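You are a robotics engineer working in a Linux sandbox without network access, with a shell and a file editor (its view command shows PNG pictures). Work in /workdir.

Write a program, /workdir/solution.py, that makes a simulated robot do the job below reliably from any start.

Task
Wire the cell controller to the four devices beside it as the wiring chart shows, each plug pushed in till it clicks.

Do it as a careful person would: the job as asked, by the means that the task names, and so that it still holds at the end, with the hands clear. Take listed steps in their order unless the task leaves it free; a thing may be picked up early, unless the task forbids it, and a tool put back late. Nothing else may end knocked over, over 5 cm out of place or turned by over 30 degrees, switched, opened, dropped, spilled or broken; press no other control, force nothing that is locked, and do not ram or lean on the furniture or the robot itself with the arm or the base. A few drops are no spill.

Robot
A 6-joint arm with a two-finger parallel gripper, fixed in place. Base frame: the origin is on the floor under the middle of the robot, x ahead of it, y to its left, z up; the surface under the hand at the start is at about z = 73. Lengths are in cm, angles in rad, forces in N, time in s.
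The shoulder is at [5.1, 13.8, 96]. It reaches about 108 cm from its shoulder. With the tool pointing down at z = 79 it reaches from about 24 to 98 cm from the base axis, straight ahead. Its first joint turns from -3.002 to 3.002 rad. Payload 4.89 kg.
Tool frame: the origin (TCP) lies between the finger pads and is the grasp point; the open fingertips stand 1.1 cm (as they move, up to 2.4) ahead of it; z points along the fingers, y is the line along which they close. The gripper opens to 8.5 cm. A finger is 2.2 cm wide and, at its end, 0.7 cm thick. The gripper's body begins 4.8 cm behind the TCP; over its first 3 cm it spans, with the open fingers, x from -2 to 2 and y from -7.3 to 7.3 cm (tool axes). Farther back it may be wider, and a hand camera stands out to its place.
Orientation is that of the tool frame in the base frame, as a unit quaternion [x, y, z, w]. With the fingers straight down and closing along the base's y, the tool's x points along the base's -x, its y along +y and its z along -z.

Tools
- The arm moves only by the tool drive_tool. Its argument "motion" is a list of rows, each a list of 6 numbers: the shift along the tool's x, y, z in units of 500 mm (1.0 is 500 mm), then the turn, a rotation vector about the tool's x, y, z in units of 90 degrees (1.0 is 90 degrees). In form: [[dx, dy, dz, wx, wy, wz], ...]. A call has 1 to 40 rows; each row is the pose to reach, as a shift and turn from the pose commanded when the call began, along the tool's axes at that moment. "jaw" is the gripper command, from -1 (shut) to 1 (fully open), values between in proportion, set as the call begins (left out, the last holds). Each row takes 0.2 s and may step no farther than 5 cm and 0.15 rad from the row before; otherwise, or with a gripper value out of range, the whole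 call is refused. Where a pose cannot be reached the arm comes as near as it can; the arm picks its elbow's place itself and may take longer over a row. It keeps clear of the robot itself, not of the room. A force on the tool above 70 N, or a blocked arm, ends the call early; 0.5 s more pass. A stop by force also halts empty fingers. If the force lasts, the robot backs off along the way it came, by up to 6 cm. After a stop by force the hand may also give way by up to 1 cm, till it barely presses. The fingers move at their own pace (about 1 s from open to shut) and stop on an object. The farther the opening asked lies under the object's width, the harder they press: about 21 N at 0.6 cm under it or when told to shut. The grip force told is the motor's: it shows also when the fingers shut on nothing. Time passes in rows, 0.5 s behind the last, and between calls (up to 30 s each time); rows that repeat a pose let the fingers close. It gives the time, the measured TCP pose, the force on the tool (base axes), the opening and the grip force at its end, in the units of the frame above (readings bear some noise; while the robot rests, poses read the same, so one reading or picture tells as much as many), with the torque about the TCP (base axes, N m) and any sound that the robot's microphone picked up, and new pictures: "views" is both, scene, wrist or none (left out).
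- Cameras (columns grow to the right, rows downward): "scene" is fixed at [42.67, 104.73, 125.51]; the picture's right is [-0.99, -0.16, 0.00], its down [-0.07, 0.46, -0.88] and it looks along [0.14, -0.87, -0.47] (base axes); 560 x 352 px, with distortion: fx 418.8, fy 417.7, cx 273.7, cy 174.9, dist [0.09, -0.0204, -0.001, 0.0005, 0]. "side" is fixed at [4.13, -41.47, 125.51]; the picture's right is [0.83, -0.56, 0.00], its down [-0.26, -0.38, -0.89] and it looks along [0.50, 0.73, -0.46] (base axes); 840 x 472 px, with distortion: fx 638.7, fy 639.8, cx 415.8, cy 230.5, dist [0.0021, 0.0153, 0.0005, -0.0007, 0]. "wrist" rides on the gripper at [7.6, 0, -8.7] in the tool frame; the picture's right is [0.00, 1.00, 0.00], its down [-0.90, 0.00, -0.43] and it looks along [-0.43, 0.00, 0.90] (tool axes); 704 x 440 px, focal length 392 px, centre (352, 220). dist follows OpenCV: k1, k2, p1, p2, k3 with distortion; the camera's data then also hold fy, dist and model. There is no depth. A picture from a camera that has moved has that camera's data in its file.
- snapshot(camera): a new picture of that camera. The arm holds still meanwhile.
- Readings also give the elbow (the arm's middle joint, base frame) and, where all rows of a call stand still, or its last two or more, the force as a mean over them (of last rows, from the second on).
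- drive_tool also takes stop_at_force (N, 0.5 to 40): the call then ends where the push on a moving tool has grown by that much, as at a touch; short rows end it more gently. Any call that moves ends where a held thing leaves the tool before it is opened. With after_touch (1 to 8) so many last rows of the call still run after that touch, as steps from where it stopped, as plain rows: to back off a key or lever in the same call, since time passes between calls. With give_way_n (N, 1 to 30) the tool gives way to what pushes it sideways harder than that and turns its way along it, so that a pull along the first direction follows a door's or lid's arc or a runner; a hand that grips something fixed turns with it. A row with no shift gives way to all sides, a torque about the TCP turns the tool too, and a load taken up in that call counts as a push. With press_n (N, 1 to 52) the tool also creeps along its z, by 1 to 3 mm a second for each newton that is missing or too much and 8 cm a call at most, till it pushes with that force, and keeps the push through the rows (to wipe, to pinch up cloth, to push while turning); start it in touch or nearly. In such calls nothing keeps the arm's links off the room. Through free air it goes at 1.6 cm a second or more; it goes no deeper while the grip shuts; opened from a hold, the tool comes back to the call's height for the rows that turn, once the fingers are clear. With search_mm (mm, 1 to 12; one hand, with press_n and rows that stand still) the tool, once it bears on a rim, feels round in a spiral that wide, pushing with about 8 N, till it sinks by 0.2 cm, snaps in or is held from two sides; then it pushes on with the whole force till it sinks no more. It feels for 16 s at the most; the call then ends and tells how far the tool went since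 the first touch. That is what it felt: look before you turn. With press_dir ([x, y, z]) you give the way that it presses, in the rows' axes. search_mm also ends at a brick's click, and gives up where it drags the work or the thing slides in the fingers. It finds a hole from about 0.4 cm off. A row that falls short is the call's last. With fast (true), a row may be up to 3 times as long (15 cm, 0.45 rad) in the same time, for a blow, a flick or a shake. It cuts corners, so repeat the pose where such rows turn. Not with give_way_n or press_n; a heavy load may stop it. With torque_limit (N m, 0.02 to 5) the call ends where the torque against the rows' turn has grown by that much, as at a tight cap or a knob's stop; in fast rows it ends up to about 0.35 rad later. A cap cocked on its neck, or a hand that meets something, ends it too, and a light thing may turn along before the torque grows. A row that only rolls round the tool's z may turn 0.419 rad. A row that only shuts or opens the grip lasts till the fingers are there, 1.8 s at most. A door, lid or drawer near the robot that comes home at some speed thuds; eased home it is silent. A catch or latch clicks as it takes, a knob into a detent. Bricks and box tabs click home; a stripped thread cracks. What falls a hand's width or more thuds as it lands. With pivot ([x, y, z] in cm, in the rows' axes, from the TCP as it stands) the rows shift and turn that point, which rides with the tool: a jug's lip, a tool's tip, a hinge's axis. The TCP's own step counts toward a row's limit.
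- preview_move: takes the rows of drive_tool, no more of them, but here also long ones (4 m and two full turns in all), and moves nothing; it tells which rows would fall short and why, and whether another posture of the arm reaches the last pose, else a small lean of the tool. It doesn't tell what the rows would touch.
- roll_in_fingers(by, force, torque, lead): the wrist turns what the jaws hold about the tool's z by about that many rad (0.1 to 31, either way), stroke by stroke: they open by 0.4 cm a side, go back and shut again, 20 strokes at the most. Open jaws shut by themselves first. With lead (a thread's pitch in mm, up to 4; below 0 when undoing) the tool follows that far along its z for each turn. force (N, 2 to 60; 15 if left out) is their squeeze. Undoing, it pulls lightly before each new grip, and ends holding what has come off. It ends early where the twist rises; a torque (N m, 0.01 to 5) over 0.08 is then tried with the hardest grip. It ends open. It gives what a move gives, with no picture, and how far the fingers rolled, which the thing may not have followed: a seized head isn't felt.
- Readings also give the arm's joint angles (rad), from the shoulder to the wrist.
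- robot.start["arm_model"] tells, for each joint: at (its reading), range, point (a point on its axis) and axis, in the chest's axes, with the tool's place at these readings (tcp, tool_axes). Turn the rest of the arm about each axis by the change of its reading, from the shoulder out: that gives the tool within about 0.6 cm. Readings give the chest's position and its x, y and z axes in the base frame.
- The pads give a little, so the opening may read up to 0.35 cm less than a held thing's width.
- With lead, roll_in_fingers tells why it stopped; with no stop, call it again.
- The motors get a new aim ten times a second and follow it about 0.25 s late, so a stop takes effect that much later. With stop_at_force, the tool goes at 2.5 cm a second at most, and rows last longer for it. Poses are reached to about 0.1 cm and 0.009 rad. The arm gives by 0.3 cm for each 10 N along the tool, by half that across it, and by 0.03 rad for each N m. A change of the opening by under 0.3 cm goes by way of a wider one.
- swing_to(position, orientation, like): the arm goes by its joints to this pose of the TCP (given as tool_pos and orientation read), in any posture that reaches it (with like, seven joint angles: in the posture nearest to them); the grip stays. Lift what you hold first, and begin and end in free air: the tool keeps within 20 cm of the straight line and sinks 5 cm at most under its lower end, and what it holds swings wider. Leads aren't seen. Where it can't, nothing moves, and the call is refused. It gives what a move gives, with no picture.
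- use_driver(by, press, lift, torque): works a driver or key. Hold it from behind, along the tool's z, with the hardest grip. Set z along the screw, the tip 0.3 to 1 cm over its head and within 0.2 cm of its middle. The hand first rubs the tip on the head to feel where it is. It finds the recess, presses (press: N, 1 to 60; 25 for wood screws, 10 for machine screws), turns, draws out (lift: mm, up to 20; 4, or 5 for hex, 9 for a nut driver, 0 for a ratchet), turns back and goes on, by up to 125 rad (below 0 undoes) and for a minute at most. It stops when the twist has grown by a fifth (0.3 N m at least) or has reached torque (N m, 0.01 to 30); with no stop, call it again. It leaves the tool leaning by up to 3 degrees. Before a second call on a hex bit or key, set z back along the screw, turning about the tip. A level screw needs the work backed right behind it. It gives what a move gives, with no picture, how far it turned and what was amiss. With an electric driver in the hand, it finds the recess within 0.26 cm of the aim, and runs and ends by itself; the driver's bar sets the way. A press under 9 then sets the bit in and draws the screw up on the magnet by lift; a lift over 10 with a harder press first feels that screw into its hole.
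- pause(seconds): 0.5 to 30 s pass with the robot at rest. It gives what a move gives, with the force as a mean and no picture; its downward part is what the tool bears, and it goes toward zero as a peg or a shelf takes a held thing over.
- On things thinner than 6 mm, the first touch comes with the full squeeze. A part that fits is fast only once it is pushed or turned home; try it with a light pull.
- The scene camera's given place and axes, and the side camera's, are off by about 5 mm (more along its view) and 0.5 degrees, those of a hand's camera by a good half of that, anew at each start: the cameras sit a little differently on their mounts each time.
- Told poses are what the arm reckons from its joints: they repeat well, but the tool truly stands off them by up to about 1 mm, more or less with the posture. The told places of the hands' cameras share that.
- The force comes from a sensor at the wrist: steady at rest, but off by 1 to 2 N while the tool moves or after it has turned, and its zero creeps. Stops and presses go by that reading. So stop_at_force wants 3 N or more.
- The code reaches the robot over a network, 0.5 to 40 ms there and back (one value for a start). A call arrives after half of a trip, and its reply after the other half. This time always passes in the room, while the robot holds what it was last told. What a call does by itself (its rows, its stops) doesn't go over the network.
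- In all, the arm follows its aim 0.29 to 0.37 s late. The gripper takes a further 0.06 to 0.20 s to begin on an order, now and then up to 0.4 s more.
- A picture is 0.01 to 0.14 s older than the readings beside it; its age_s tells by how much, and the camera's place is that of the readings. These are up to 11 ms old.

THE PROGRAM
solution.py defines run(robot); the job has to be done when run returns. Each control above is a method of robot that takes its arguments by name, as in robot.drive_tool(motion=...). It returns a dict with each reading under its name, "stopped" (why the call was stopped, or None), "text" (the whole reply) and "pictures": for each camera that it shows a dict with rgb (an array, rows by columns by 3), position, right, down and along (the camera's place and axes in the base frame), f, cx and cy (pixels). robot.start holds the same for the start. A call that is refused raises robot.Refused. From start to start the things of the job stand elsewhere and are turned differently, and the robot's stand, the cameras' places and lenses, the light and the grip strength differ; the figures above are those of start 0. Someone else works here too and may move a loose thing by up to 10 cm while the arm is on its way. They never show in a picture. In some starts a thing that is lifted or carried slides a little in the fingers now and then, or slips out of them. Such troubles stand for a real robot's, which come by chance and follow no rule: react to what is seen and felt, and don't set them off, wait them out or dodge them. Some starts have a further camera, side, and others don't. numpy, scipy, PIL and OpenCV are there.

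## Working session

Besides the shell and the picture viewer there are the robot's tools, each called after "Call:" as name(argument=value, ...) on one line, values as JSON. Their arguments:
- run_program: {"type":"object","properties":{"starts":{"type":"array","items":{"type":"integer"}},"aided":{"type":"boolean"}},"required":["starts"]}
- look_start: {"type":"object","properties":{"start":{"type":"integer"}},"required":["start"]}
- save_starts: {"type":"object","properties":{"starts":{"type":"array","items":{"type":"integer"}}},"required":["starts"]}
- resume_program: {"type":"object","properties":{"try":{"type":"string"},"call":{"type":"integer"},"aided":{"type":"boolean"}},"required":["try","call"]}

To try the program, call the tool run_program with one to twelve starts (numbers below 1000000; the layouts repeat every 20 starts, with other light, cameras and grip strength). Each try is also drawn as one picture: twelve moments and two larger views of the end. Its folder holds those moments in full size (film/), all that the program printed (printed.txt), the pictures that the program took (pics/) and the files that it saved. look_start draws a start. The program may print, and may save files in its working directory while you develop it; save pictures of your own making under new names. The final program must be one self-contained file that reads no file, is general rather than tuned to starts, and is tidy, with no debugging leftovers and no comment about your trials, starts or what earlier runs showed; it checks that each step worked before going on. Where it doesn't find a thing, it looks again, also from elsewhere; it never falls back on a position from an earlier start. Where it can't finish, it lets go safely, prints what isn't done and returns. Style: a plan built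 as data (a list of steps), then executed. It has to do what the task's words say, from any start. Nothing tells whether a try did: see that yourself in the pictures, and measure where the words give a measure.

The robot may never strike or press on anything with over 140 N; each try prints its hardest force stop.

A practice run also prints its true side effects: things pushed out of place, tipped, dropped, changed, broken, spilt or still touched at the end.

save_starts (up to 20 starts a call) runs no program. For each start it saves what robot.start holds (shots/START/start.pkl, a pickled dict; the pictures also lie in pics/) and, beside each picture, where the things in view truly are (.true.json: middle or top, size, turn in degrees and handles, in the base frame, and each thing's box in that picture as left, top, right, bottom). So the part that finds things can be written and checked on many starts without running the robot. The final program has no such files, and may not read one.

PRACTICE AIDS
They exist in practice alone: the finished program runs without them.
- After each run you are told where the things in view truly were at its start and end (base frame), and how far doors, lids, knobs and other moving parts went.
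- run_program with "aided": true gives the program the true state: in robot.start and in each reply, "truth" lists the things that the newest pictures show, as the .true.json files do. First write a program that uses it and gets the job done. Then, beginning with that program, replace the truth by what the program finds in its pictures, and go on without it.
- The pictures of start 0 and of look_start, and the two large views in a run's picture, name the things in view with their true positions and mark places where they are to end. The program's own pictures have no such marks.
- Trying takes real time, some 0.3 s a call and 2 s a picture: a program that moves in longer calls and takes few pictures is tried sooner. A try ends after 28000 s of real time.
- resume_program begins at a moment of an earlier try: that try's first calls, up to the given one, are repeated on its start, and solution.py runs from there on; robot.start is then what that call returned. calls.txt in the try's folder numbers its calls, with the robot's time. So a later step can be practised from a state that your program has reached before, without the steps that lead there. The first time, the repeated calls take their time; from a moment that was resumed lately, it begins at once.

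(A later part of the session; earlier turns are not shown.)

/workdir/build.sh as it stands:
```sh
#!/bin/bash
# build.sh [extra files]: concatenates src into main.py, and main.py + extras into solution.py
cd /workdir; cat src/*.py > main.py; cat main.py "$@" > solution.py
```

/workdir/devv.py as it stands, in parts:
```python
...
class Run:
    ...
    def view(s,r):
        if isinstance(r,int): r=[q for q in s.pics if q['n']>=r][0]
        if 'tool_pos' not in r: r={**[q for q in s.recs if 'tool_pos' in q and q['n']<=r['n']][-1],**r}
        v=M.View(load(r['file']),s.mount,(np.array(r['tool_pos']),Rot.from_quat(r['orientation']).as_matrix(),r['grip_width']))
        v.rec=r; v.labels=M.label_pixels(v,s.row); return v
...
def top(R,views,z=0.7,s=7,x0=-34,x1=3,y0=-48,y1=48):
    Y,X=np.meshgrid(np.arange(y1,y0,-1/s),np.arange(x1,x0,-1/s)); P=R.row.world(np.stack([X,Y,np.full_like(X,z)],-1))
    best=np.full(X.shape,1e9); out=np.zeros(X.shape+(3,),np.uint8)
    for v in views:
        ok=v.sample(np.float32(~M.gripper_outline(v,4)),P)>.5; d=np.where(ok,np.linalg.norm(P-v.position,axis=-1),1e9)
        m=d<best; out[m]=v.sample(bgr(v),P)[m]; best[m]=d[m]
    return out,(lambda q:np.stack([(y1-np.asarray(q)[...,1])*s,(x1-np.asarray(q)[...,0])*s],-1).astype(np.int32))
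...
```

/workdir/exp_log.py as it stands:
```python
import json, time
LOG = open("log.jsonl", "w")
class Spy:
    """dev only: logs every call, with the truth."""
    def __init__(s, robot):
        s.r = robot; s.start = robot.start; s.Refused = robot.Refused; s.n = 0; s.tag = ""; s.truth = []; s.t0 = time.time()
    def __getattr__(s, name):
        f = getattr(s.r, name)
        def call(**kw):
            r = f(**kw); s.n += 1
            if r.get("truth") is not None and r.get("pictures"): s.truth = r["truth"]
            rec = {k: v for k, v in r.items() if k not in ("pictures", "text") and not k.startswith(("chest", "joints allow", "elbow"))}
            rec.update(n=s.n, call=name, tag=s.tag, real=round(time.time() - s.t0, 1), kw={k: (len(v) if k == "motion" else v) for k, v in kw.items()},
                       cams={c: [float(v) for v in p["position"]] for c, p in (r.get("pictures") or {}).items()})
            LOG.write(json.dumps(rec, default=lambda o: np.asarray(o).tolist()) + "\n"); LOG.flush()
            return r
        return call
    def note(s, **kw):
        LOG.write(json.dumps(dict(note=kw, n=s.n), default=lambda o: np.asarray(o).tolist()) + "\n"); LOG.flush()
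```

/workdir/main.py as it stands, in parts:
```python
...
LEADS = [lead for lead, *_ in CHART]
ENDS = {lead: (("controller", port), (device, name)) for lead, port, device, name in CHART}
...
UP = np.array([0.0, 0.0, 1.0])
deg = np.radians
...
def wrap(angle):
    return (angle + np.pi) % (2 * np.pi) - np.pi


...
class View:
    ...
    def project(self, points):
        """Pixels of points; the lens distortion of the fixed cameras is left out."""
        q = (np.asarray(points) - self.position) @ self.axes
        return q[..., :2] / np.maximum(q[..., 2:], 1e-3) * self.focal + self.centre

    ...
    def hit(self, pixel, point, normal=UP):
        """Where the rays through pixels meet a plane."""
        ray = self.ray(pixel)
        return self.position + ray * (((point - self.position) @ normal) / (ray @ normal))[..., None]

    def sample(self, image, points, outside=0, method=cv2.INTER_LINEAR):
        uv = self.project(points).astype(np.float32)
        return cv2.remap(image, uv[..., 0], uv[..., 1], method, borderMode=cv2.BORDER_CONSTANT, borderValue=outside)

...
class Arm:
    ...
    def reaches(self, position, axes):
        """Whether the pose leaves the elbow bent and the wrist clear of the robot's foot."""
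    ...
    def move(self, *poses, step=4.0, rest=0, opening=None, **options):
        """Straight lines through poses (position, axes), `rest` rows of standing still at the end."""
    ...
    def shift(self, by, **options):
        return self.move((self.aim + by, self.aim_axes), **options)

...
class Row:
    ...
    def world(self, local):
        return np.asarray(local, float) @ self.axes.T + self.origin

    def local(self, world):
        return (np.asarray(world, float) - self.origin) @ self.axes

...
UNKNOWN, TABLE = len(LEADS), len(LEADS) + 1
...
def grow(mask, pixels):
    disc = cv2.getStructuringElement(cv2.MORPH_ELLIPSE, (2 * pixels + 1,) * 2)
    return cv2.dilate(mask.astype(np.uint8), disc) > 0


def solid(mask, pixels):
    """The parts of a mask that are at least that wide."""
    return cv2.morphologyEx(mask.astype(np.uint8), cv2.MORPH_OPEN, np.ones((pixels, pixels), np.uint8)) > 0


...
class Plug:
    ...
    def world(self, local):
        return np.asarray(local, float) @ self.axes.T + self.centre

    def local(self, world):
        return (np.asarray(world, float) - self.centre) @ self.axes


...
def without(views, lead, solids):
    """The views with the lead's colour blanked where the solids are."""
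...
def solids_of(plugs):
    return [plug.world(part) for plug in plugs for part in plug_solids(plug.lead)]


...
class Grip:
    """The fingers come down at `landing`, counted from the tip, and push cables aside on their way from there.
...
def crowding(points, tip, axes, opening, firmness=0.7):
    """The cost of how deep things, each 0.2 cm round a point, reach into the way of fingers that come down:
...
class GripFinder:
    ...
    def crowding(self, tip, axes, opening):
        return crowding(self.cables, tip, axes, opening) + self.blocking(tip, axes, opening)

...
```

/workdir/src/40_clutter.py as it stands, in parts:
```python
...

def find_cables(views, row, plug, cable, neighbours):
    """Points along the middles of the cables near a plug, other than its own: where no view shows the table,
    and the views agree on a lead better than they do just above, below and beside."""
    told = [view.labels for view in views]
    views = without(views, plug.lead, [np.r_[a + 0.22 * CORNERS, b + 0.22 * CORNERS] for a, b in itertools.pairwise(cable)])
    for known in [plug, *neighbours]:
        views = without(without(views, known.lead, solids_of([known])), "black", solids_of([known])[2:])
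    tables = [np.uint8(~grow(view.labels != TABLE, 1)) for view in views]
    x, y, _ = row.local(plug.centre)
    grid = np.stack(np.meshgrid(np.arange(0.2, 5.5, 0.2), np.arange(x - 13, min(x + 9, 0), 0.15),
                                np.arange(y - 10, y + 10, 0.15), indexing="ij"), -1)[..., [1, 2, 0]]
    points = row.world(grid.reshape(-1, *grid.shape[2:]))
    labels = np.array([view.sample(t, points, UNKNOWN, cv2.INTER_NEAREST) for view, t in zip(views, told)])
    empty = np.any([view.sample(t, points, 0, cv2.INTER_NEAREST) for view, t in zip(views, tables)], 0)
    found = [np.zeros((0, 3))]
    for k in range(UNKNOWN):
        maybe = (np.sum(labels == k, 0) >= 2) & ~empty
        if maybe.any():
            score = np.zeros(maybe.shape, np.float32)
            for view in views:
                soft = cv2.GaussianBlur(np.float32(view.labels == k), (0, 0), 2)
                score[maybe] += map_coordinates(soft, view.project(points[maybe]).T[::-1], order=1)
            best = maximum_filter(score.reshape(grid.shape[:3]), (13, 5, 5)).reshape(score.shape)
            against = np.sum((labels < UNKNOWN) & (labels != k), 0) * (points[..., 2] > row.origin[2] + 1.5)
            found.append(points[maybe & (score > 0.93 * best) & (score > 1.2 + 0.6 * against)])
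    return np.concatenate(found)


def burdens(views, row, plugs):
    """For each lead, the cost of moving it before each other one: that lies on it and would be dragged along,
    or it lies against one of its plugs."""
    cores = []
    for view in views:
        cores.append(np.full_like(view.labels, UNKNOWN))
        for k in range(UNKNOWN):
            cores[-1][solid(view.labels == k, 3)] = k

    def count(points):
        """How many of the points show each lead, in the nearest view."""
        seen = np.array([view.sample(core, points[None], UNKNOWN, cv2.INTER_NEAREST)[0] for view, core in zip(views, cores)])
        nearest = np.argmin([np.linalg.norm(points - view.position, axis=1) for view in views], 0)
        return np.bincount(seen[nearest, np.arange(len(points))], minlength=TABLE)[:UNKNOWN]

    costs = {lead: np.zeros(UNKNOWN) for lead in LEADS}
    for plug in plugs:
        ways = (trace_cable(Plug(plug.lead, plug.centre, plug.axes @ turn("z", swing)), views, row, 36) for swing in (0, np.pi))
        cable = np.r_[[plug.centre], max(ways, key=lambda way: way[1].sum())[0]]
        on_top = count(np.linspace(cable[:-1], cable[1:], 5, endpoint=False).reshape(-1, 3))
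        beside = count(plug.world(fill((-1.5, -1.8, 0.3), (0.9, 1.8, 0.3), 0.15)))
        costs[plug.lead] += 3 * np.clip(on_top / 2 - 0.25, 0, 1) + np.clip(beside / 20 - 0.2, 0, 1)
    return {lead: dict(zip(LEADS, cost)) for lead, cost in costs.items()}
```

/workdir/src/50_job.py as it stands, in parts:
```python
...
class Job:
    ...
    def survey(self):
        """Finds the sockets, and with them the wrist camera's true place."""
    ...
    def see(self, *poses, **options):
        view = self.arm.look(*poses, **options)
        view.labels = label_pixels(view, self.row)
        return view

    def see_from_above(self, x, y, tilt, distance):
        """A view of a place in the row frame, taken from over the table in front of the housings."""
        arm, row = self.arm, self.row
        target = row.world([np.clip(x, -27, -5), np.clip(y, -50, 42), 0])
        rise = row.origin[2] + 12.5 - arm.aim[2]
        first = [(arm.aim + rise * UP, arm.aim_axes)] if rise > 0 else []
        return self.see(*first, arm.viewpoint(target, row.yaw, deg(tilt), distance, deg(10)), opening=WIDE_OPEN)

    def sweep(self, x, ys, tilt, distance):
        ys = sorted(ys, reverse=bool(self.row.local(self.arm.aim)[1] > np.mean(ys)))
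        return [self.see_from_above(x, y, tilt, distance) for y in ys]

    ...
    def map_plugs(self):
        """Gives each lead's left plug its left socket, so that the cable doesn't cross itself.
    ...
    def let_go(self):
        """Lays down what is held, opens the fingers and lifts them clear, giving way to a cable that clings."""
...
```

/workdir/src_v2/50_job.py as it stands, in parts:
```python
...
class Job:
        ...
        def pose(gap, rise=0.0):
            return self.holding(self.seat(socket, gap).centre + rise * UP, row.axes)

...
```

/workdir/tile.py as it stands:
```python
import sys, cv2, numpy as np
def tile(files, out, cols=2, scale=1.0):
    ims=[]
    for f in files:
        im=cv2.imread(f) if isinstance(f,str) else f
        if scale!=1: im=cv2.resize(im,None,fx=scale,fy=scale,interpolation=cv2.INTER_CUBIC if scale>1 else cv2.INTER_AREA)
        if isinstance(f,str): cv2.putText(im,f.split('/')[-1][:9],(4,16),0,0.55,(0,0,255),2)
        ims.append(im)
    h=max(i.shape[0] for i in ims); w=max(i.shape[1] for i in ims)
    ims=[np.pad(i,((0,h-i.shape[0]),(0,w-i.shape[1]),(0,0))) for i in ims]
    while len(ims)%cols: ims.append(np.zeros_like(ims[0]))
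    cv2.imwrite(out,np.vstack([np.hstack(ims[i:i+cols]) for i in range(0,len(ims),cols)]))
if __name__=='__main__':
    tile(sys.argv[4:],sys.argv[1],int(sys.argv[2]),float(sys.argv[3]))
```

Call:
run_program(starts=[70,71,72,73,74,75,76,77,78,79], aided=true)

```text
start 70: the program ran to its end; ended at 45 s after 18 calls; force stops 0; side effects: none; picture: runs/012_start70/film.png
truly, at the start (base frame, cm): blue lead middle [48.9, 49.5, 73.4]; blue plug middle [61.6, 50.6, 73.7], turned -96.0 degrees; blue plug middle [58.8, 45.0, 73.7], turned -92.0 degrees; green lead middle [49.7, 58.8, 73.3]; green plug middle [60.9, 62.0, 73.7], turned -85.0 degrees; green plug middle [61.2, 57.6, 73.7], turned -85.0 degrees; red lead middle [57.3, 45.8, 73.3]; red plug middle [67.8, 49.3, 73.7], turned -88.0 degrees; red plug middle [69.2, 44.9, 73.7], turned -86.0 degrees; orange lead middle [52.5, 26.5, 73.4]; orange plug middle [64.1, 23.2, 73.7], turned -113.0 degrees; orange plug middle [61.4, 20.8, 73.7], turned -102.0 degrees; black lead middle [54.7, 29.5, 73.4]; black plug middle [66.0, 33.2, 73.7], turned -82.0 degrees; black plug middle [66.1, 28.9, 73.7], turned -83.0 degrees; purple lead middle [50.7, 4.6, 73.3]
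truly, at the end (base frame, cm): blue lead middle [48.9, 49.5, 73.4]; blue plug middle [61.6, 50.6, 73.7], turned -96.0 degrees; blue plug middle [58.8, 45.0, 73.7], turned -92.0 degrees; green lead middle [49.7, 58.8, 73.3]; green plug middle [60.9, 62.0, 73.7], turned -85.0 degrees; green plug middle [61.2, 57.6, 73.7], turned -85.0 degrees; red lead middle [57.3, 45.8, 73.3]; red plug middle [67.8, 49.3, 73.7], turned -88.0 degrees; red plug middle [69.2, 44.9, 73.7], turned -86.0 degrees; orange lead middle [52.5, 26.5, 73.4]; orange plug middle [64.1, 23.2, 73.7], turned -113.0 degrees; orange plug middle [61.4, 20.8, 73.7], turned -102.0 degrees; black lead middle [54.7, 29.5, 73.4]; black plug middle [66.0, 33.2, 73.7], turned -82.0 degrees; black plug middle [66.1, 28.9, 73.7], turned -83.0 degrees; purple lead middle [50.7, 4.6, 73.3]

start 71: the program ran to its end; ended at 44 s after 18 calls; force stops 0; side effects: none; picture: runs/012_start71/film.png
truly, at the start (base frame, cm): blue lead middle [54.9, 40.4, 73.4]; blue plug middle [64.5, 47.7, 73.7], turned -60.0 degrees; blue plug middle [65.2, 44.2, 73.7], turned -55.0 degrees; green lead middle [61.4, 53.8, 73.3]; green plug middle [70.8, 60.6, 73.7], turned -65.0 degrees; green plug middle [72.7, 56.6, 73.7], turned -65.0 degrees; red lead middle [59.0, 36.3, 73.4]; red plug middle [69.9, 38.6, 73.7], turned -87.0 degrees; red plug middle [70.7, 35.2, 73.7], turned -89.0 degrees; orange lead middle [61.5, 12.6, 73.4]; orange plug middle [72.4, 16.1, 73.7], turned -86.0 degrees; orange plug middle [72.7, 11.7, 73.7], turned -86.0 degrees; black lead middle [56.6, 23.2, 73.3]; black plug middle [67.2, 28.0, 73.7], turned -77.0 degrees; black plug middle [68.2, 23.8, 73.7], turned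 -77.0 degrees; purple lead middle [51.5, -2.1, 73.3]
truly, at the end (base frame, cm): blue lead middle [54.9, 40.4, 73.4]; blue plug middle [64.5, 47.7, 73.7], turned -60.0 degrees; blue plug middle [65.2, 44.2, 73.7], turned -55.0 degrees; green lead middle [61.4, 53.8, 73.3]; green plug middle [70.8, 60.6, 73.7], turned -65.0 degrees; green plug middle [72.7, 56.6, 73.7], turned -65.0 degrees; red lead middle [59.0, 36.3, 73.4]; red plug middle [69.9, 38.6, 73.7], turned -87.0 degrees; red plug middle [70.7, 35.2, 73.7], turned -89.0 degrees; orange lead middle [61.5, 12.6, 73.4]; orange plug middle [72.4, 16.1, 73.7], turned -86.0 degrees; orange plug middle [72.7, 11.7, 73.7], turned -86.0 degrees; black lead middle [56.6, 23.2, 73.3]; black plug middle [67.2, 28.0, 73.7], turned -77.0 degrees; black plug middle [68.2, 23.8, 73.7], turned -77.0 degrees; purple lead middle [51.5, -2.1, 73.3]

start 72: the program ran to its end; ended at 44 s after 18 calls; force stops 0; side effects: none; picture: runs/012_start72/film.png
truly, at the start (base frame, cm): blue lead middle [56.9, 41.0, 73.3]; blue plug middle [68.5, 41.9, 73.7], turned -96.0 degrees; blue plug middle [68.0, 37.6, 73.7], turned -96.0 degrees; green lead middle [63.0, 51.7, 73.3]; green plug middle [74.0, 55.2, 73.7], turned -83.0 degrees; green plug middle [74.6, 50.9, 73.7], turned -83.0 degrees; red lead middle [59.7, 27.6, 73.3]; red plug middle [70.7, 31.2, 73.7], turned -83.0 degrees; red plug middle [71.2, 26.8, 73.7], turned -83.0 degrees; orange lead middle [57.9, 19.8, 73.3]; orange plug middle [69.4, 20.3, 73.7], turned -98.0 degrees; orange plug middle [68.8, 16.0, 73.7], turned -98.0 degrees; black lead middle [65.2, 11.2, 73.3]; black plug middle [76.3, 14.8, 73.7], turned -83.0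 degrees; black plug middle [76.8, 10.4, 73.7], turned -83.0 degrees; purple lead middle [67.3, -3.4, 73.3]
truly, at the end (base frame, cm): blue lead middle [56.9, 41.0, 73.3]; blue plug middle [68.5, 41.9, 73.7], turned -96.0 degrees; blue plug middle [68.0, 37.6, 73.7], turned -96.0 degrees; green lead middle [63.0, 51.7, 73.3]; green plug middle [74.0, 55.2, 73.7], turned -83.0 degrees; green plug middle [74.6, 50.9, 73.7], turned -83.0 degrees; red lead middle [59.7, 27.6, 73.3]; red plug middle [70.7, 31.2, 73.7], turned -83.0 degrees; red plug middle [71.2, 26.8, 73.7], turned -83.0 degrees; orange lead middle [57.9, 19.8, 73.3]; orange plug middle [69.4, 20.3, 73.7], turned -98.0 degrees; orange plug middle [68.8, 16.0, 73.7], turned -98.0 degrees; black lead middle [65.2, 11.2, 73.3]; black plug middle [76.3, 14.8, 73.7], turned -83.0 degrees; black plug middle [76.8, 10.4, 73.7], turned -83.0 degrees; purple lead middle [67.3, -3.4, 73.3]

start 73: the program ran to its end; ended at 44 s after 18 calls; force stops 0; side effects: none; picture: runs/012_start73/film.png
truly, at the start (base frame, cm): blue lead middle [66.9, 4.9, 73.4]; blue plug middle [76.1, -2.4, 73.7], turned -136.0 degrees; blue plug middle [72.7, -5.2, 73.7], turned -140.0 degrees; green lead middle [70.6, 10.7, 73.4]; green plug middle [82.3, 10.3, 73.7], turned -103.0 degrees; green plug middle [81.2, 6.1, 73.7], turned -103.0 degrees; red lead middle [61.3, -4.3, 73.4]; red plug middle [72.2, -10.4, 73.7], turned -126.0 degrees; red plug middle [67.4, -12.6, 73.7], turned -121.0 degrees; orange lead middle [42.3, -15.4, 73.3]; orange plug middle [52.7, -20.3, 73.7], turned -126.0 degrees; orange plug middle [50.1, -23.8, 73.7], turned -126.0 degrees; black lead middle [56.1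, -7.1, 73.3]; black plug middle [63.0, -15.8, 73.7], turned -151.0 degrees; black plug middle [59.8, -18.6, 73.7], turned -155.0 degrees; purple lead middle [36.2, -26.5, 73.6]
truly, at the end (base frame, cm): blue lead middle [66.9, 4.9, 73.4]; blue plug middle [76.1, -2.4, 73.7], turned -136.0 degrees; blue plug middle [72.7, -5.2, 73.7], turned -140.0 degrees; green lead middle [70.6, 10.7, 73.4]; green plug middle [82.3, 10.3, 73.7], turned -103.0 degrees; green plug middle [81.2, 6.1, 73.7], turned -103.0 degrees; red lead middle [61.3, -4.3, 73.4]; red plug middle [72.2, -10.4, 73.7], turned -126.0 degrees; red plug middle [67.4, -12.6, 73.7], turned -121.0 degrees; orange lead middle [42.3, -15.4, 73.3]; orange plug middle [52.7, -20.3, 73.7], turned -126.0 degrees; orange plug middle [50.1, -23.8, 73.7], turned -126.0 degrees; black lead middle [56.1, -7.1, 73.3]; black plug middle [63.0, -15.8, 73.7], turned -151.0 degrees; black plug middle [59.8, -18.6, 73.7], turned -155.0 degrees; purple lead middle [36.2, -26.5, 73.6]

start 74: the program crashed; ended at 33 s after 11 calls; force stops 0; side effects: none; picture: runs/012_start74/film.png
truly, at the start (base frame, cm): blue lead middle [49.1, 42.6, 73.3]; blue plug middle [60.0, 46.9, 73.7], turned -79.0 degrees; blue plug middle [60.8, 42.5, 73.7], turned -79.0 degrees; green lead middle [47.4, 59.1, 73.3]; green plug middle [58.9, 57.6, 73.7], turned -108.0 degrees; green plug middle [57.6, 53.5, 73.7], turned -108.0 degrees; red lead middle [56.7, 34.6, 73.3]; red plug middle [67.7, 37.8, 73.7], turned -85.0 degrees; red plug middle [68.1, 33.4, 73.7], turned -85.0 degrees; orange lead middle [54.1, 20.7, 73.4]; orange plug middle [65.1, 17.2, 73.7], turned -119.0 degrees; orange plug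 middle [62.9, 13.3, 73.7], turned -118.0 degrees; black lead middle [52.2, 22.9, 73.5]; black plug middle [62.4, 28.6, 73.7], turned -73.0 degrees; black plug middle [63.9, 24.4, 73.7], turned -71.0 degrees; purple lead middle [44.7, -2.6, 73.3]
truly, at the end (base frame, cm): blue lead middle [49.1, 42.6, 73.3]; blue plug middle [60.0, 46.9, 73.7], turned -79.0 degrees; blue plug middle [60.8, 42.5, 73.7], turned -79.0 degrees; green lead middle [47.4, 59.1, 73.3]; green plug middle [58.9, 57.6, 73.7], turned -108.0 degrees; green plug middle [57.6, 53.5, 73.7], turned -108.0 degrees; red lead middle [56.7, 34.6, 73.3]; red plug middle [67.7, 37.8, 73.7], turned -85.0 degrees; red plug middle [68.1, 33.4, 73.7], turned -85.0 degrees; orange lead middle [54.1, 20.7, 73.4]; orange plug middle [65.1, 17.2, 73.7], turned -119.0 degrees; orange plug middle [62.9, 13.3, 73.7], turned -118.0 degrees; black lead middle [52.2, 22.9, 73.5]; black plug middle [62.4, 28.6, 73.7], turned -73.0 degrees; black plug middle [63.9, 24.4, 73.7], turned -71.0 degrees; purple lead middle [44.7, -2.6, 73.3]
Traceback (most recent call last):
  File "solution.py", line 1538, in run
    job.survey(); spy.note(row=[job.row.origin, job.row.yaw, job.row.offsets], mount=job.arm.mount)
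    ~~~~~~~~~~^^
  File "solution.py", line 1132, in survey
    raise Trouble("the controller and the devices were not found")
<run_path>.Trouble: the controller and the devices were not found

start 75: the program ran to its end; ended at 45 s after 18 calls; force stops 0; side effects: none; picture: runs/012_start75/film.png
truly, at the start (base frame, cm): blue lead middle [42.6, 46.1, 73.4]; blue plug middle [55.3, 47.4, 73.7], turned -87.0 degrees; blue plug middle [52.5, 43.4, 73.7], turned -85.0 degrees; green lead middle [42.4, 50.9, 73.4]; green plug middle [50.5, 59.3, 73.7], turned -55.0 degrees; green plug middle [53.1, 55.7, 73.7], turned -55.0 degrees; red lead middle [47.9, 38.0, 73.3]; red plug middle [59.3, 36.5, 73.7], turned -109.0 degrees; red plug middle [57.9, 32.3, 73.7], turned -109.0 degrees; orange lead middle [39.3, 20.8, 73.4]; orange plug middle [50.7, 18.8, 73.7], turned -111.0 degrees; orange plug middle [49.0, 14.5, 73.7], turned -111.0 degrees; black lead middle [46.0, 21.6, 73.9]; black plug middle [56.7, 25.9, 73.7], turned -78.0 degrees; black plug middle [57.6, 21.6, 73.7], turned -78.0 degrees; purple lead middle [34.6, -2.9, 73.3]
truly, at the end (base frame, cm): blue lead middle [42.6, 46.1, 73.4]; blue plug middle [55.3, 47.4, 73.7], turned -87.0 degrees; blue plug middle [52.5, 43.4, 73.7], turned -85.0 degrees; green lead middle [42.4, 50.9, 73.4]; green plug middle [50.5, 59.3, 73.7], turned -55.0 degrees; green plug middle [53.1, 55.7, 73.7], turned -55.0 degrees; red lead middle [47.9, 38.0, 73.3]; red plug middle [59.3, 36.5, 73.7], turned -109.0 degrees; red plug middle [57.9, 32.3, 73.7], turned -109.0 degrees; orange lead middle [39.3, 20.8, 73.4]; orange plug middle [50.7, 18.8, 73.7], turned -111.0 degrees; orange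 plug middle [49.0, 14.5, 73.7], turned -111.0 degrees; black lead middle [46.0, 21.6, 73.9]; black plug middle [56.7, 25.9, 73.7], turned -78.0 degrees; black plug middle [57.6, 21.6, 73.7], turned -78.0 degrees; purple lead middle [34.6, -2.9, 73.3]

start 76: the program ran to its end; ended at 44 s after 18 calls; force stops 0; side effects: none; picture: runs/012_start76/film.png
truly, at the start (base frame, cm): blue lead middle [49.6, 47.5, 73.3]; blue plug middle [60.7, 51.0, 73.7], turned -83.0 degrees; blue plug middle [61.3, 46.6, 73.7], turned -83.0 degrees; green lead middle [48.4, 58.1, 73.3]; green plug middle [58.1, 64.5, 73.7], turned -67.0 degrees; green plug middle [59.8, 60.5, 73.7], turned -67.0 degrees; red lead middle [43.4, 34.9, 73.6]; red plug middle [52.3, 42.0, 73.7], turned -70.0 degrees; red plug middle [55.0, 37.5, 73.7], turned -65.0 degrees; orange lead middle [49.5, 22.9, 73.3]; orange plug middle [60.9, 22.6, 73.7], turned -101.0 degrees; orange plug middle [60.0, 18.3, 73.7], turned -103.0 degrees; black lead middle [47.9, 33.7, 73.4]; black plug middle [59.5, 32.3, 73.7], turned -109.0 degrees; black plug middle [58.2, 28.1, 73.7], turned -105.0 degrees; purple lead middle [50.5, -6.7, 73.3]
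truly, at the end (base frame, cm): blue lead middle [49.6, 47.5, 73.3]; blue plug middle [60.7, 51.0, 73.7], turned -83.0 degrees; blue plug middle [61.3, 46.6, 73.7], turned -83.0 degrees; green lead middle [48.4, 58.1, 73.3]; green plug middle [58.1, 64.5, 73.7], turned -67.0 degrees; green plug middle [59.8, 60.5, 73.7], turned -67.0 degrees; red lead middle [43.4, 34.9, 73.6]; red plug middle [52.3, 42.0, 73.7], turned -70.0 degrees; red plug middle [55.0, 37.5, 73.7], turned -65.0 degrees; orange lead middle [49.5, 22.9, 73.3]; orange plug middle [60.9, 22.6, 73.7], turned -101.0 degrees; orange plug middle [60.0, 18.3, 73.7], turned -103.0 degrees; black lead middle [47.9, 33.7, 73.4]; black plug middle [59.5, 32.3, 73.7], turned -109.0 degrees; black plug middle [58.2, 28.1, 73.7], turned -105.0 degrees; purple lead middle [50.5, -6.7, 73.3]

start 77: the program ran to its end; ended at 44 s after 18 calls; force stops 0; side effects: none; picture: runs/012_start77/film.png
truly, at the start (base frame, cm): blue lead middle [48.8, 53.7, 73.3]; blue plug middle [60.3, 55.8, 73.7], turned -91.0 degrees; blue plug middle [60.2, 51.4, 73.7], turned -91.0 degrees; green lead middle [44.4, 70.0, 73.3]; green plug middle [55.9, 67.9, 73.7], turned -111.0 degrees; green plug middle [54.3, 63.8, 73.7], turned -111.0 degrees; red lead middle [45.2, 44.3, 73.3]; red plug middle [56.2, 47.6, 73.7], turned -84.0 degrees; red plug middle [56.6, 43.2, 73.7], turned -84.0 degrees; orange lead middle [47.4, 19.0, 73.3]; orange plug middle [55.9, 26.7, 73.7], turned -59.0 degrees; orange plug middle [58.2, 23.0, 73.7], turned -59.0 degrees; black lead middle [51.5, 33.1, 73.3]; black plug middle [62.8, 36.2, 73.7], turned -86.0 degrees; black plug middle [63.1, 31.8, 73.7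], turned -86.0 degrees; purple lead middle [41.0, 8.3, 73.3]
truly, at the end (base frame, cm): blue lead middle [48.8, 53.7, 73.3]; blue plug middle [60.3, 55.8, 73.7], turned -91.0 degrees; blue plug middle [60.2, 51.4, 73.7], turned -91.0 degrees; green lead middle [44.4, 70.0, 73.3]; green plug middle [55.9, 67.9, 73.7], turned -111.0 degrees; green plug middle [54.3, 63.8, 73.7], turned -111.0 degrees; red lead middle [45.2, 44.3, 73.3]; red plug middle [56.2, 47.6, 73.7], turned -84.0 degrees; red plug middle [56.6, 43.2, 73.7], turned -84.0 degrees; orange lead middle [47.4, 19.0, 73.3]; orange plug middle [55.9, 26.7, 73.7], turned -59.0 degrees; orange plug middle [58.2, 23.0, 73.7], turned -59.0 degrees; black lead middle [51.5, 33.1, 73.3]; black plug middle [62.8, 36.2, 73.7], turned -86.0 degrees; black plug middle [63.1, 31.8, 73.7], turned -86.0 degrees; purple lead middle [41.0, 8.3, 73.3]

start 78: the program ran to its end; ended at 44 s after 18 calls; force stops 0; side effects: none; picture: runs/012_start78/film.png
truly, at the start (base frame, cm): blue lead middle [56.0, 51.6, 73.3]; blue plug middle [67.7, 51.1, 73.7], turned -103.0 degrees; blue plug middle [66.7, 46.8, 73.7], turned -103.0 degrees; green lead middle [65.1, 58.4, 73.3]; green plug middle [74.9, 64.6, 73.7], turned -68.0 degrees; green plug middle [76.5, 60.5, 73.7], turned -68.0 degrees; red lead middle [58.3, 39.2, 73.3]; red plug middle [69.7, 40.2, 73.7], turned -96.0 degrees; red plug middle [69.3, 35.8, 73.7], turned -96.0 degrees; orange lead middle [65.1, 19.0, 73.4]; orange plug middle [75.4, 24.4, 73.7], turned -74.0 degrees; orange plug middle [76.4, 20.1, 73.7], turned -75.0 degrees; black lead middle [65.6, 29.8, 73.3]; black plug middle [76.9, 32.5, 73.7],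 turned -88.0 degrees; black plug middle [77.1, 28.1, 73.7], turned -88.0 degrees; purple lead middle [63.2, -1.2, 73.3]
truly, at the end (base frame, cm): blue lead middle [56.0, 51.6, 73.3]; blue plug middle [67.7, 51.1, 73.7], turned -103.0 degrees; blue plug middle [66.7, 46.8, 73.7], turned -103.0 degrees; green lead middle [65.1, 58.4, 73.3]; green plug middle [74.9, 64.6, 73.7], turned -68.0 degrees; green plug middle [76.5, 60.5, 73.7], turned -68.0 degrees; red lead middle [58.3, 39.2, 73.3]; red plug middle [69.7, 40.2, 73.7], turned -96.0 degrees; red plug middle [69.3, 35.8, 73.7], turned -96.0 degrees; orange lead middle [65.1, 19.0, 73.4]; orange plug middle [75.4, 24.4, 73.7], turned -74.0 degrees; orange plug middle [76.4, 20.1, 73.7], turned -75.0 degrees; black lead middle [65.6, 29.8, 73.3]; black plug middle [76.9, 32.5, 73.7], turned -88.0 degrees; black plug middle [77.1, 28.1, 73.7], turned -88.0 degrees; purple lead middle [63.2, -1.2, 73.3]

start 79: the program ran to its end; ended at 43 s after 18 calls; force stops 0; side effects: none; picture: runs/012_start79/film.png
truly, at the start (base frame, cm): blue lead middle [77.8, 0.1, 73.3]; blue plug middle [88.0, -5.4, 73.7], turned -128.0 degrees; blue plug middle [85.4, -8.9, 73.7], turned -133.0 degrees; green lead middle [83.8, 7.2, 73.3]; green plug middle [93.6, 0.9, 73.7], turned -134.0 degrees; green plug middle [90.5, -2.3, 73.7], turned -134.0 degrees; red lead middle [70.4, -2.1, 73.4]; red plug middle [76.5, -12.0, 73.7], turned -156.0 degrees; red plug middle [72.5, -13.3, 73.7], turned -164.0 degrees; orange lead middle [52.5, -22.2, 73.3]; orange plug middle [63.0, -26.7, 73.7], turned -124.0 degrees; orange plug middle [60.6, -30.3, 73.7], turned -124.0 degrees; black lead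 middle [64.4, -15.7, 73.3]; black plug middle [75.1, -20.5, 73.7], turned -126.0 degrees; black plug middle [72.5, -24.1, 73.7], turned -126.0 degrees; purple lead middle [46.2, -33.4, 73.3]
truly, at the end (base frame, cm): blue lead middle [77.8, 0.1, 73.3]; blue plug middle [88.0, -5.4, 73.7], turned -128.0 degrees; blue plug middle [85.4, -8.9, 73.7], turned -133.0 degrees; green lead middle [83.8, 7.2, 73.3]; green plug middle [93.6, 0.9, 73.7], turned -134.0 degrees; green plug middle [90.5, -2.3, 73.7], turned -134.0 degrees; red lead middle [70.4, -2.1, 73.4]; red plug middle [76.5, -12.0, 73.7], turned -156.0 degrees; red plug middle [72.5, -13.3, 73.7], turned -164.0 degrees; orange lead middle [52.5, -22.2, 73.3]; orange plug middle [63.0, -26.7, 73.7], turned -124.0 degrees; orange plug middle [60.6, -30.3, 73.7], turned -124.0 degrees; black lead middle [64.4, -15.7, 73.3]; black plug middle [75.1, -20.5, 73.7], turned -126.0 degrees; black plug middle [72.5, -24.1, 73.7], turned -126.0 degrees; purple lead middle [46.2, -33.4, 73.3]
```

```bash
cd /workdir
cat > lays.py <<'E'
from devv import *
import sys,glob
ims=[]
for s in sys.argv[1].split(','):
    R=Run(glob.glob(f'runs/01[12]_start{s}')[0][5:])
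    im,_=top(R,[R.view(q) for q in R.pics if q['tag'] in('low','scan')],z=0.3,s=9,x0=-36,x1=1,y0=-46,y1=42)
    cv2.putText(im,s,(4,325),0,.7,(255,255,255),2); ims.append(im)
tile(ims,'v/a.png',2)
E
python3 lays.py 60,61,62,63,65,66,67,68,69,70 && cp v/a.png v/b.png && python3 lays.py 71,72,73,75,76,77,78,79
```

```text
(no output)
```

View /workdir/v/b.png

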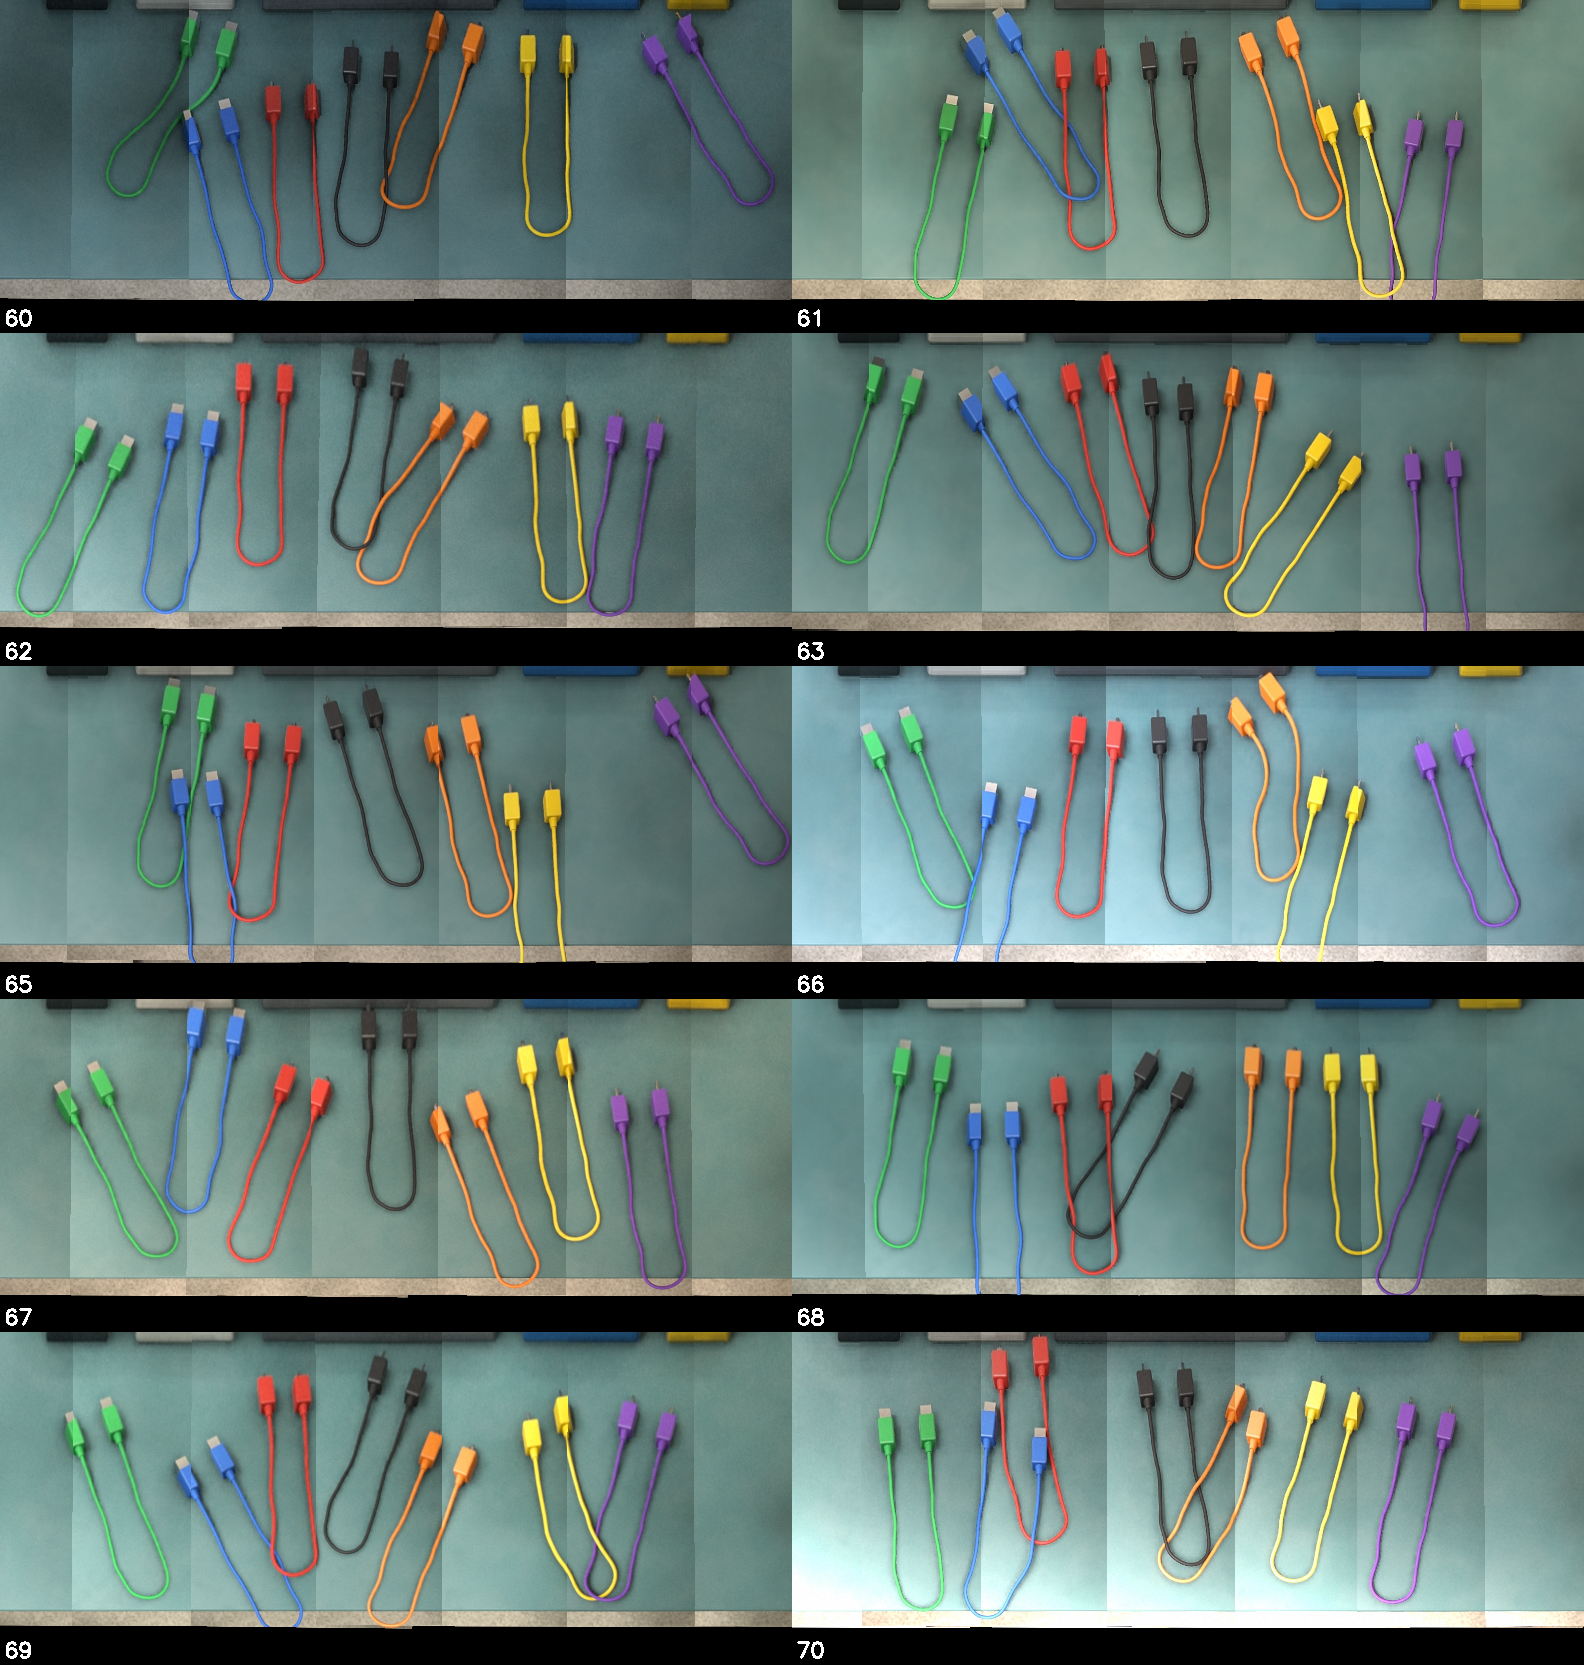

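View /workdir/v/a.png

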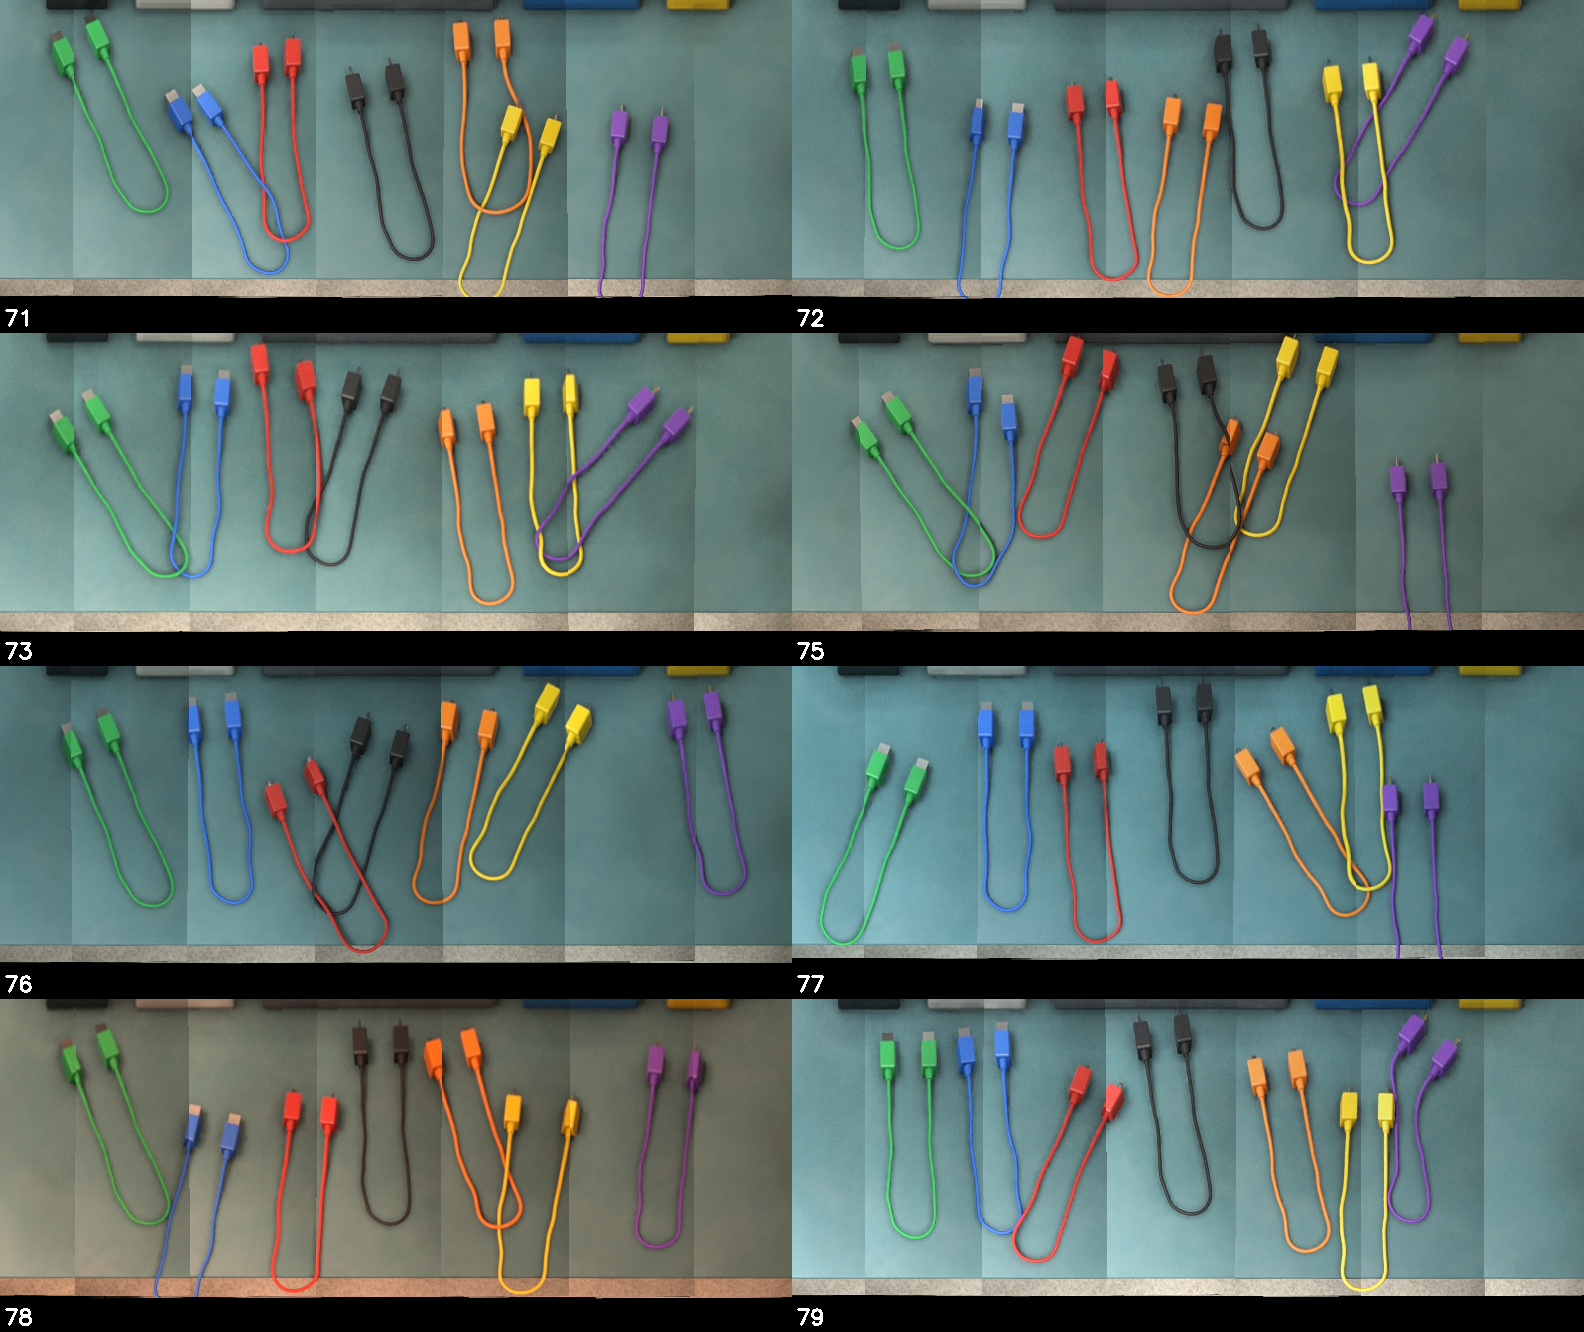

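```bash
cd /workdir
cp -r src src_v3
python3 - <<'E'
import re
p='/workdir/src/40_clutter.py'; s=open(p).read()
a=s.index('def find_cables'); b=s.index('def burdens')
s=s[:a]+'''def find_cables(views, row, place, plugs):
    """For each lead, points along the middle of its cable near a place: where no view shows the table,
    and the views agree on the lead better than they do just above, below and beside."""
    told = [view.labels for view in views]
    for plug in plugs:
        views = without(without(views, plug.lead, solids_of([plug])), "black", solids_of([plug])[2:])
    tables = [np.uint8(~grow(view.labels != TABLE, 1)) for view in views]
    x, y, _ = row.local(place)
    grid = np.stack(np.meshgrid(np.arange(0.2, 5.5, 0.2), np.arange(x - 13, min(x + 9, 0), 0.15),
                                np.arange(y - 10, y + 10, 0.15), indexing="ij"), -1)[..., [1, 2, 0]]
    points = row.world(grid.reshape(-1, *grid.shape[2:]))
    labels = np.array([view.sample(t, points, UNKNOWN, cv2.INTER_NEAREST) for view, t in zip(views, told)])
    empty = np.any([view.sample(t, points, 0, cv2.INTER_NEAREST) for view, t in zip(views, tables)], 0)
    found = {}
    for k, lead in enumerate(LEADS):
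        maybe = (np.sum(labels == k, 0) >= 2) & ~empty
        if maybe.any():
            score = np.zeros(maybe.shape, np.float32)
            for view in views:
                soft = cv2.GaussianBlur(np.float32(view.labels == k), (0, 0), 2)
                score[maybe] += map_coordinates(soft, view.project(points[maybe]).T[::-1], order=1)
            best = maximum_filter(score.reshape(grid.shape[:3]), (13, 5, 5)).reshape(score.shape)
            against = np.sum((labels < UNKNOWN) & (labels != k), 0) * (points[..., 2] > row.origin[2] + 1.5)
            maybe &= (score > 0.93 * best) & (score > 1.2 + 0.6 * against)
        found[lead] = points[maybe]
    return found


'''+s[b:]
open(p,'w').write(s)
E
cat > exp_w.py <<'E'
def relay(job, spy, lead):
    row, arm = job.row, job.arm
    k = LEADS.index(lead)
    seen = np.concatenate([row.local(v.hit(np.argwhere(solid(v.labels == k, 2))[:, ::-1], row.origin + 0.2 * UP)) for v in job.overview])
    plugs = [job.loose[s] for s in ENDS[lead]]
    far = np.min([np.linalg.norm(seen - row.local(p.centre), axis=1) for p in plugs], 0)
    ok = (seen[:, 0] > -31.3) & (far < 24)
    apex = seen[ok][np.argsort(far[ok])[-15]]
    spy.tag = "apex"
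    views = [job.see_from_above(apex[0], apex[1] + aside, tilt, d) for aside, tilt, d in ((8, -8, 25), (0, 8, 27), (-8, -8, 25))]
    cables = find_cables(views, row, row.world(apex), plugs)
    own = cables[lead]; others = np.concatenate([c for l, c in cables.items() if l != lead])
    own = own[row.local(own)[:, 0] > -31.5]
    best = None
    for p in own[::3]:
        d = np.linalg.norm(own - p, axis=1); near = own[d < 0.9]
        if len(near) < 8: continue
        t = np.linalg.svd((near - near.mean(0))[:, :2])[2][0]; yaw = np.arctan2(t[1], t[0])
        for y in (yaw, yaw + np.pi):
            if abs(wrap(y - row.yaw)) > deg(100): continue
            g = Grip("pull", np.r_[p[:2], max(p[2] - 0.8, row.origin[2] + 0.05)], y, 0.0, 1.4)
            g.cost = 0.5 * np.linalg.norm(row.local(p) - apex) + crowding(np.r_[others, own[d > 2.2]], g.tip, g.axes, 1.4)
            if (best is None or g.cost < best.cost) and arm.reaches(*g.pose()): best = g
    g = best; print(lead, apex.round(1), row.local(g.tip).round(1), round(np.degrees(wrap(g.yaw - row.yaw))), round(g.cost, 1))
    spy.tag = "lift"
    job.see(g.pose(back=10), g.pose(back=5), opening=1.4)
    arm.move(g.pose(), step=1, stop_at_force=6, rest=1)
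    arm.move(opening=0, rest=2); print(" width", arm.opening, end=" F ")
    for _ in range(5):
        arm.shift(6 * UP, step=1.0, views="scene"); print(np.linalg.norm(arm.force).round(1), end=" ")
    arm.move(rest=5, views="scene")
    mid = row.local(np.mean([p.centre for p in plugs], 0)); here = row.local(g.tip)
    # which side of the grip the left plug hangs on decides the turn
    yaw = row.yaw + np.sign(wrap(g.yaw - row.yaw) if abs(wrap(g.yaw - row.yaw)) > deg(45) else apex[1] - here[1] + 1e-3) * np.pi / 2
    def at(x, z): return Grip("pull", row.world([x, mid[1], z]), yaw, 0.0, 1.4).pose()
    spy.tag = "lay"
    arm.move(at(-6, 30), step=1.5, rest=5, views="scene")
    arm.move(at(-7, 22), step=1, views="scene")
    arm.move(at(-14, 13), step=1, views="scene")
    arm.move(at(-26, 2), at(-27.5, 0.3), step=1, views="scene"); print(" width", arm.opening)
    arm.move(opening=1.4, rest=2); arm.shift(10 * UP, step=2)

def run(robot):
    spy = Spy(robot); job = Job(spy)
    job.survey(); spy.note(row=[job.row.origin, job.row.yaw, job.row.offsets], mount=job.arm.mount)
    def scan():
        spy.tag = "scan"; job.overview = job.sweep(-20, (-33, -11, 11, 33), 0, 38); job.map_plugs()
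    scan()
    for lead in ("black", "blue", "yellow", "red", "orange"):
        try: relay(job, spy, lead)
        except Exception as e: print(lead, repr(e)); job.let_go()
        scan()
E
sed -i 's/np.clip(x, -27, -5)/np.clip(x, -30, -5)/' src/50_job.py
./build.sh exp_log.py exp_w.py
```

```text
(no output)
```

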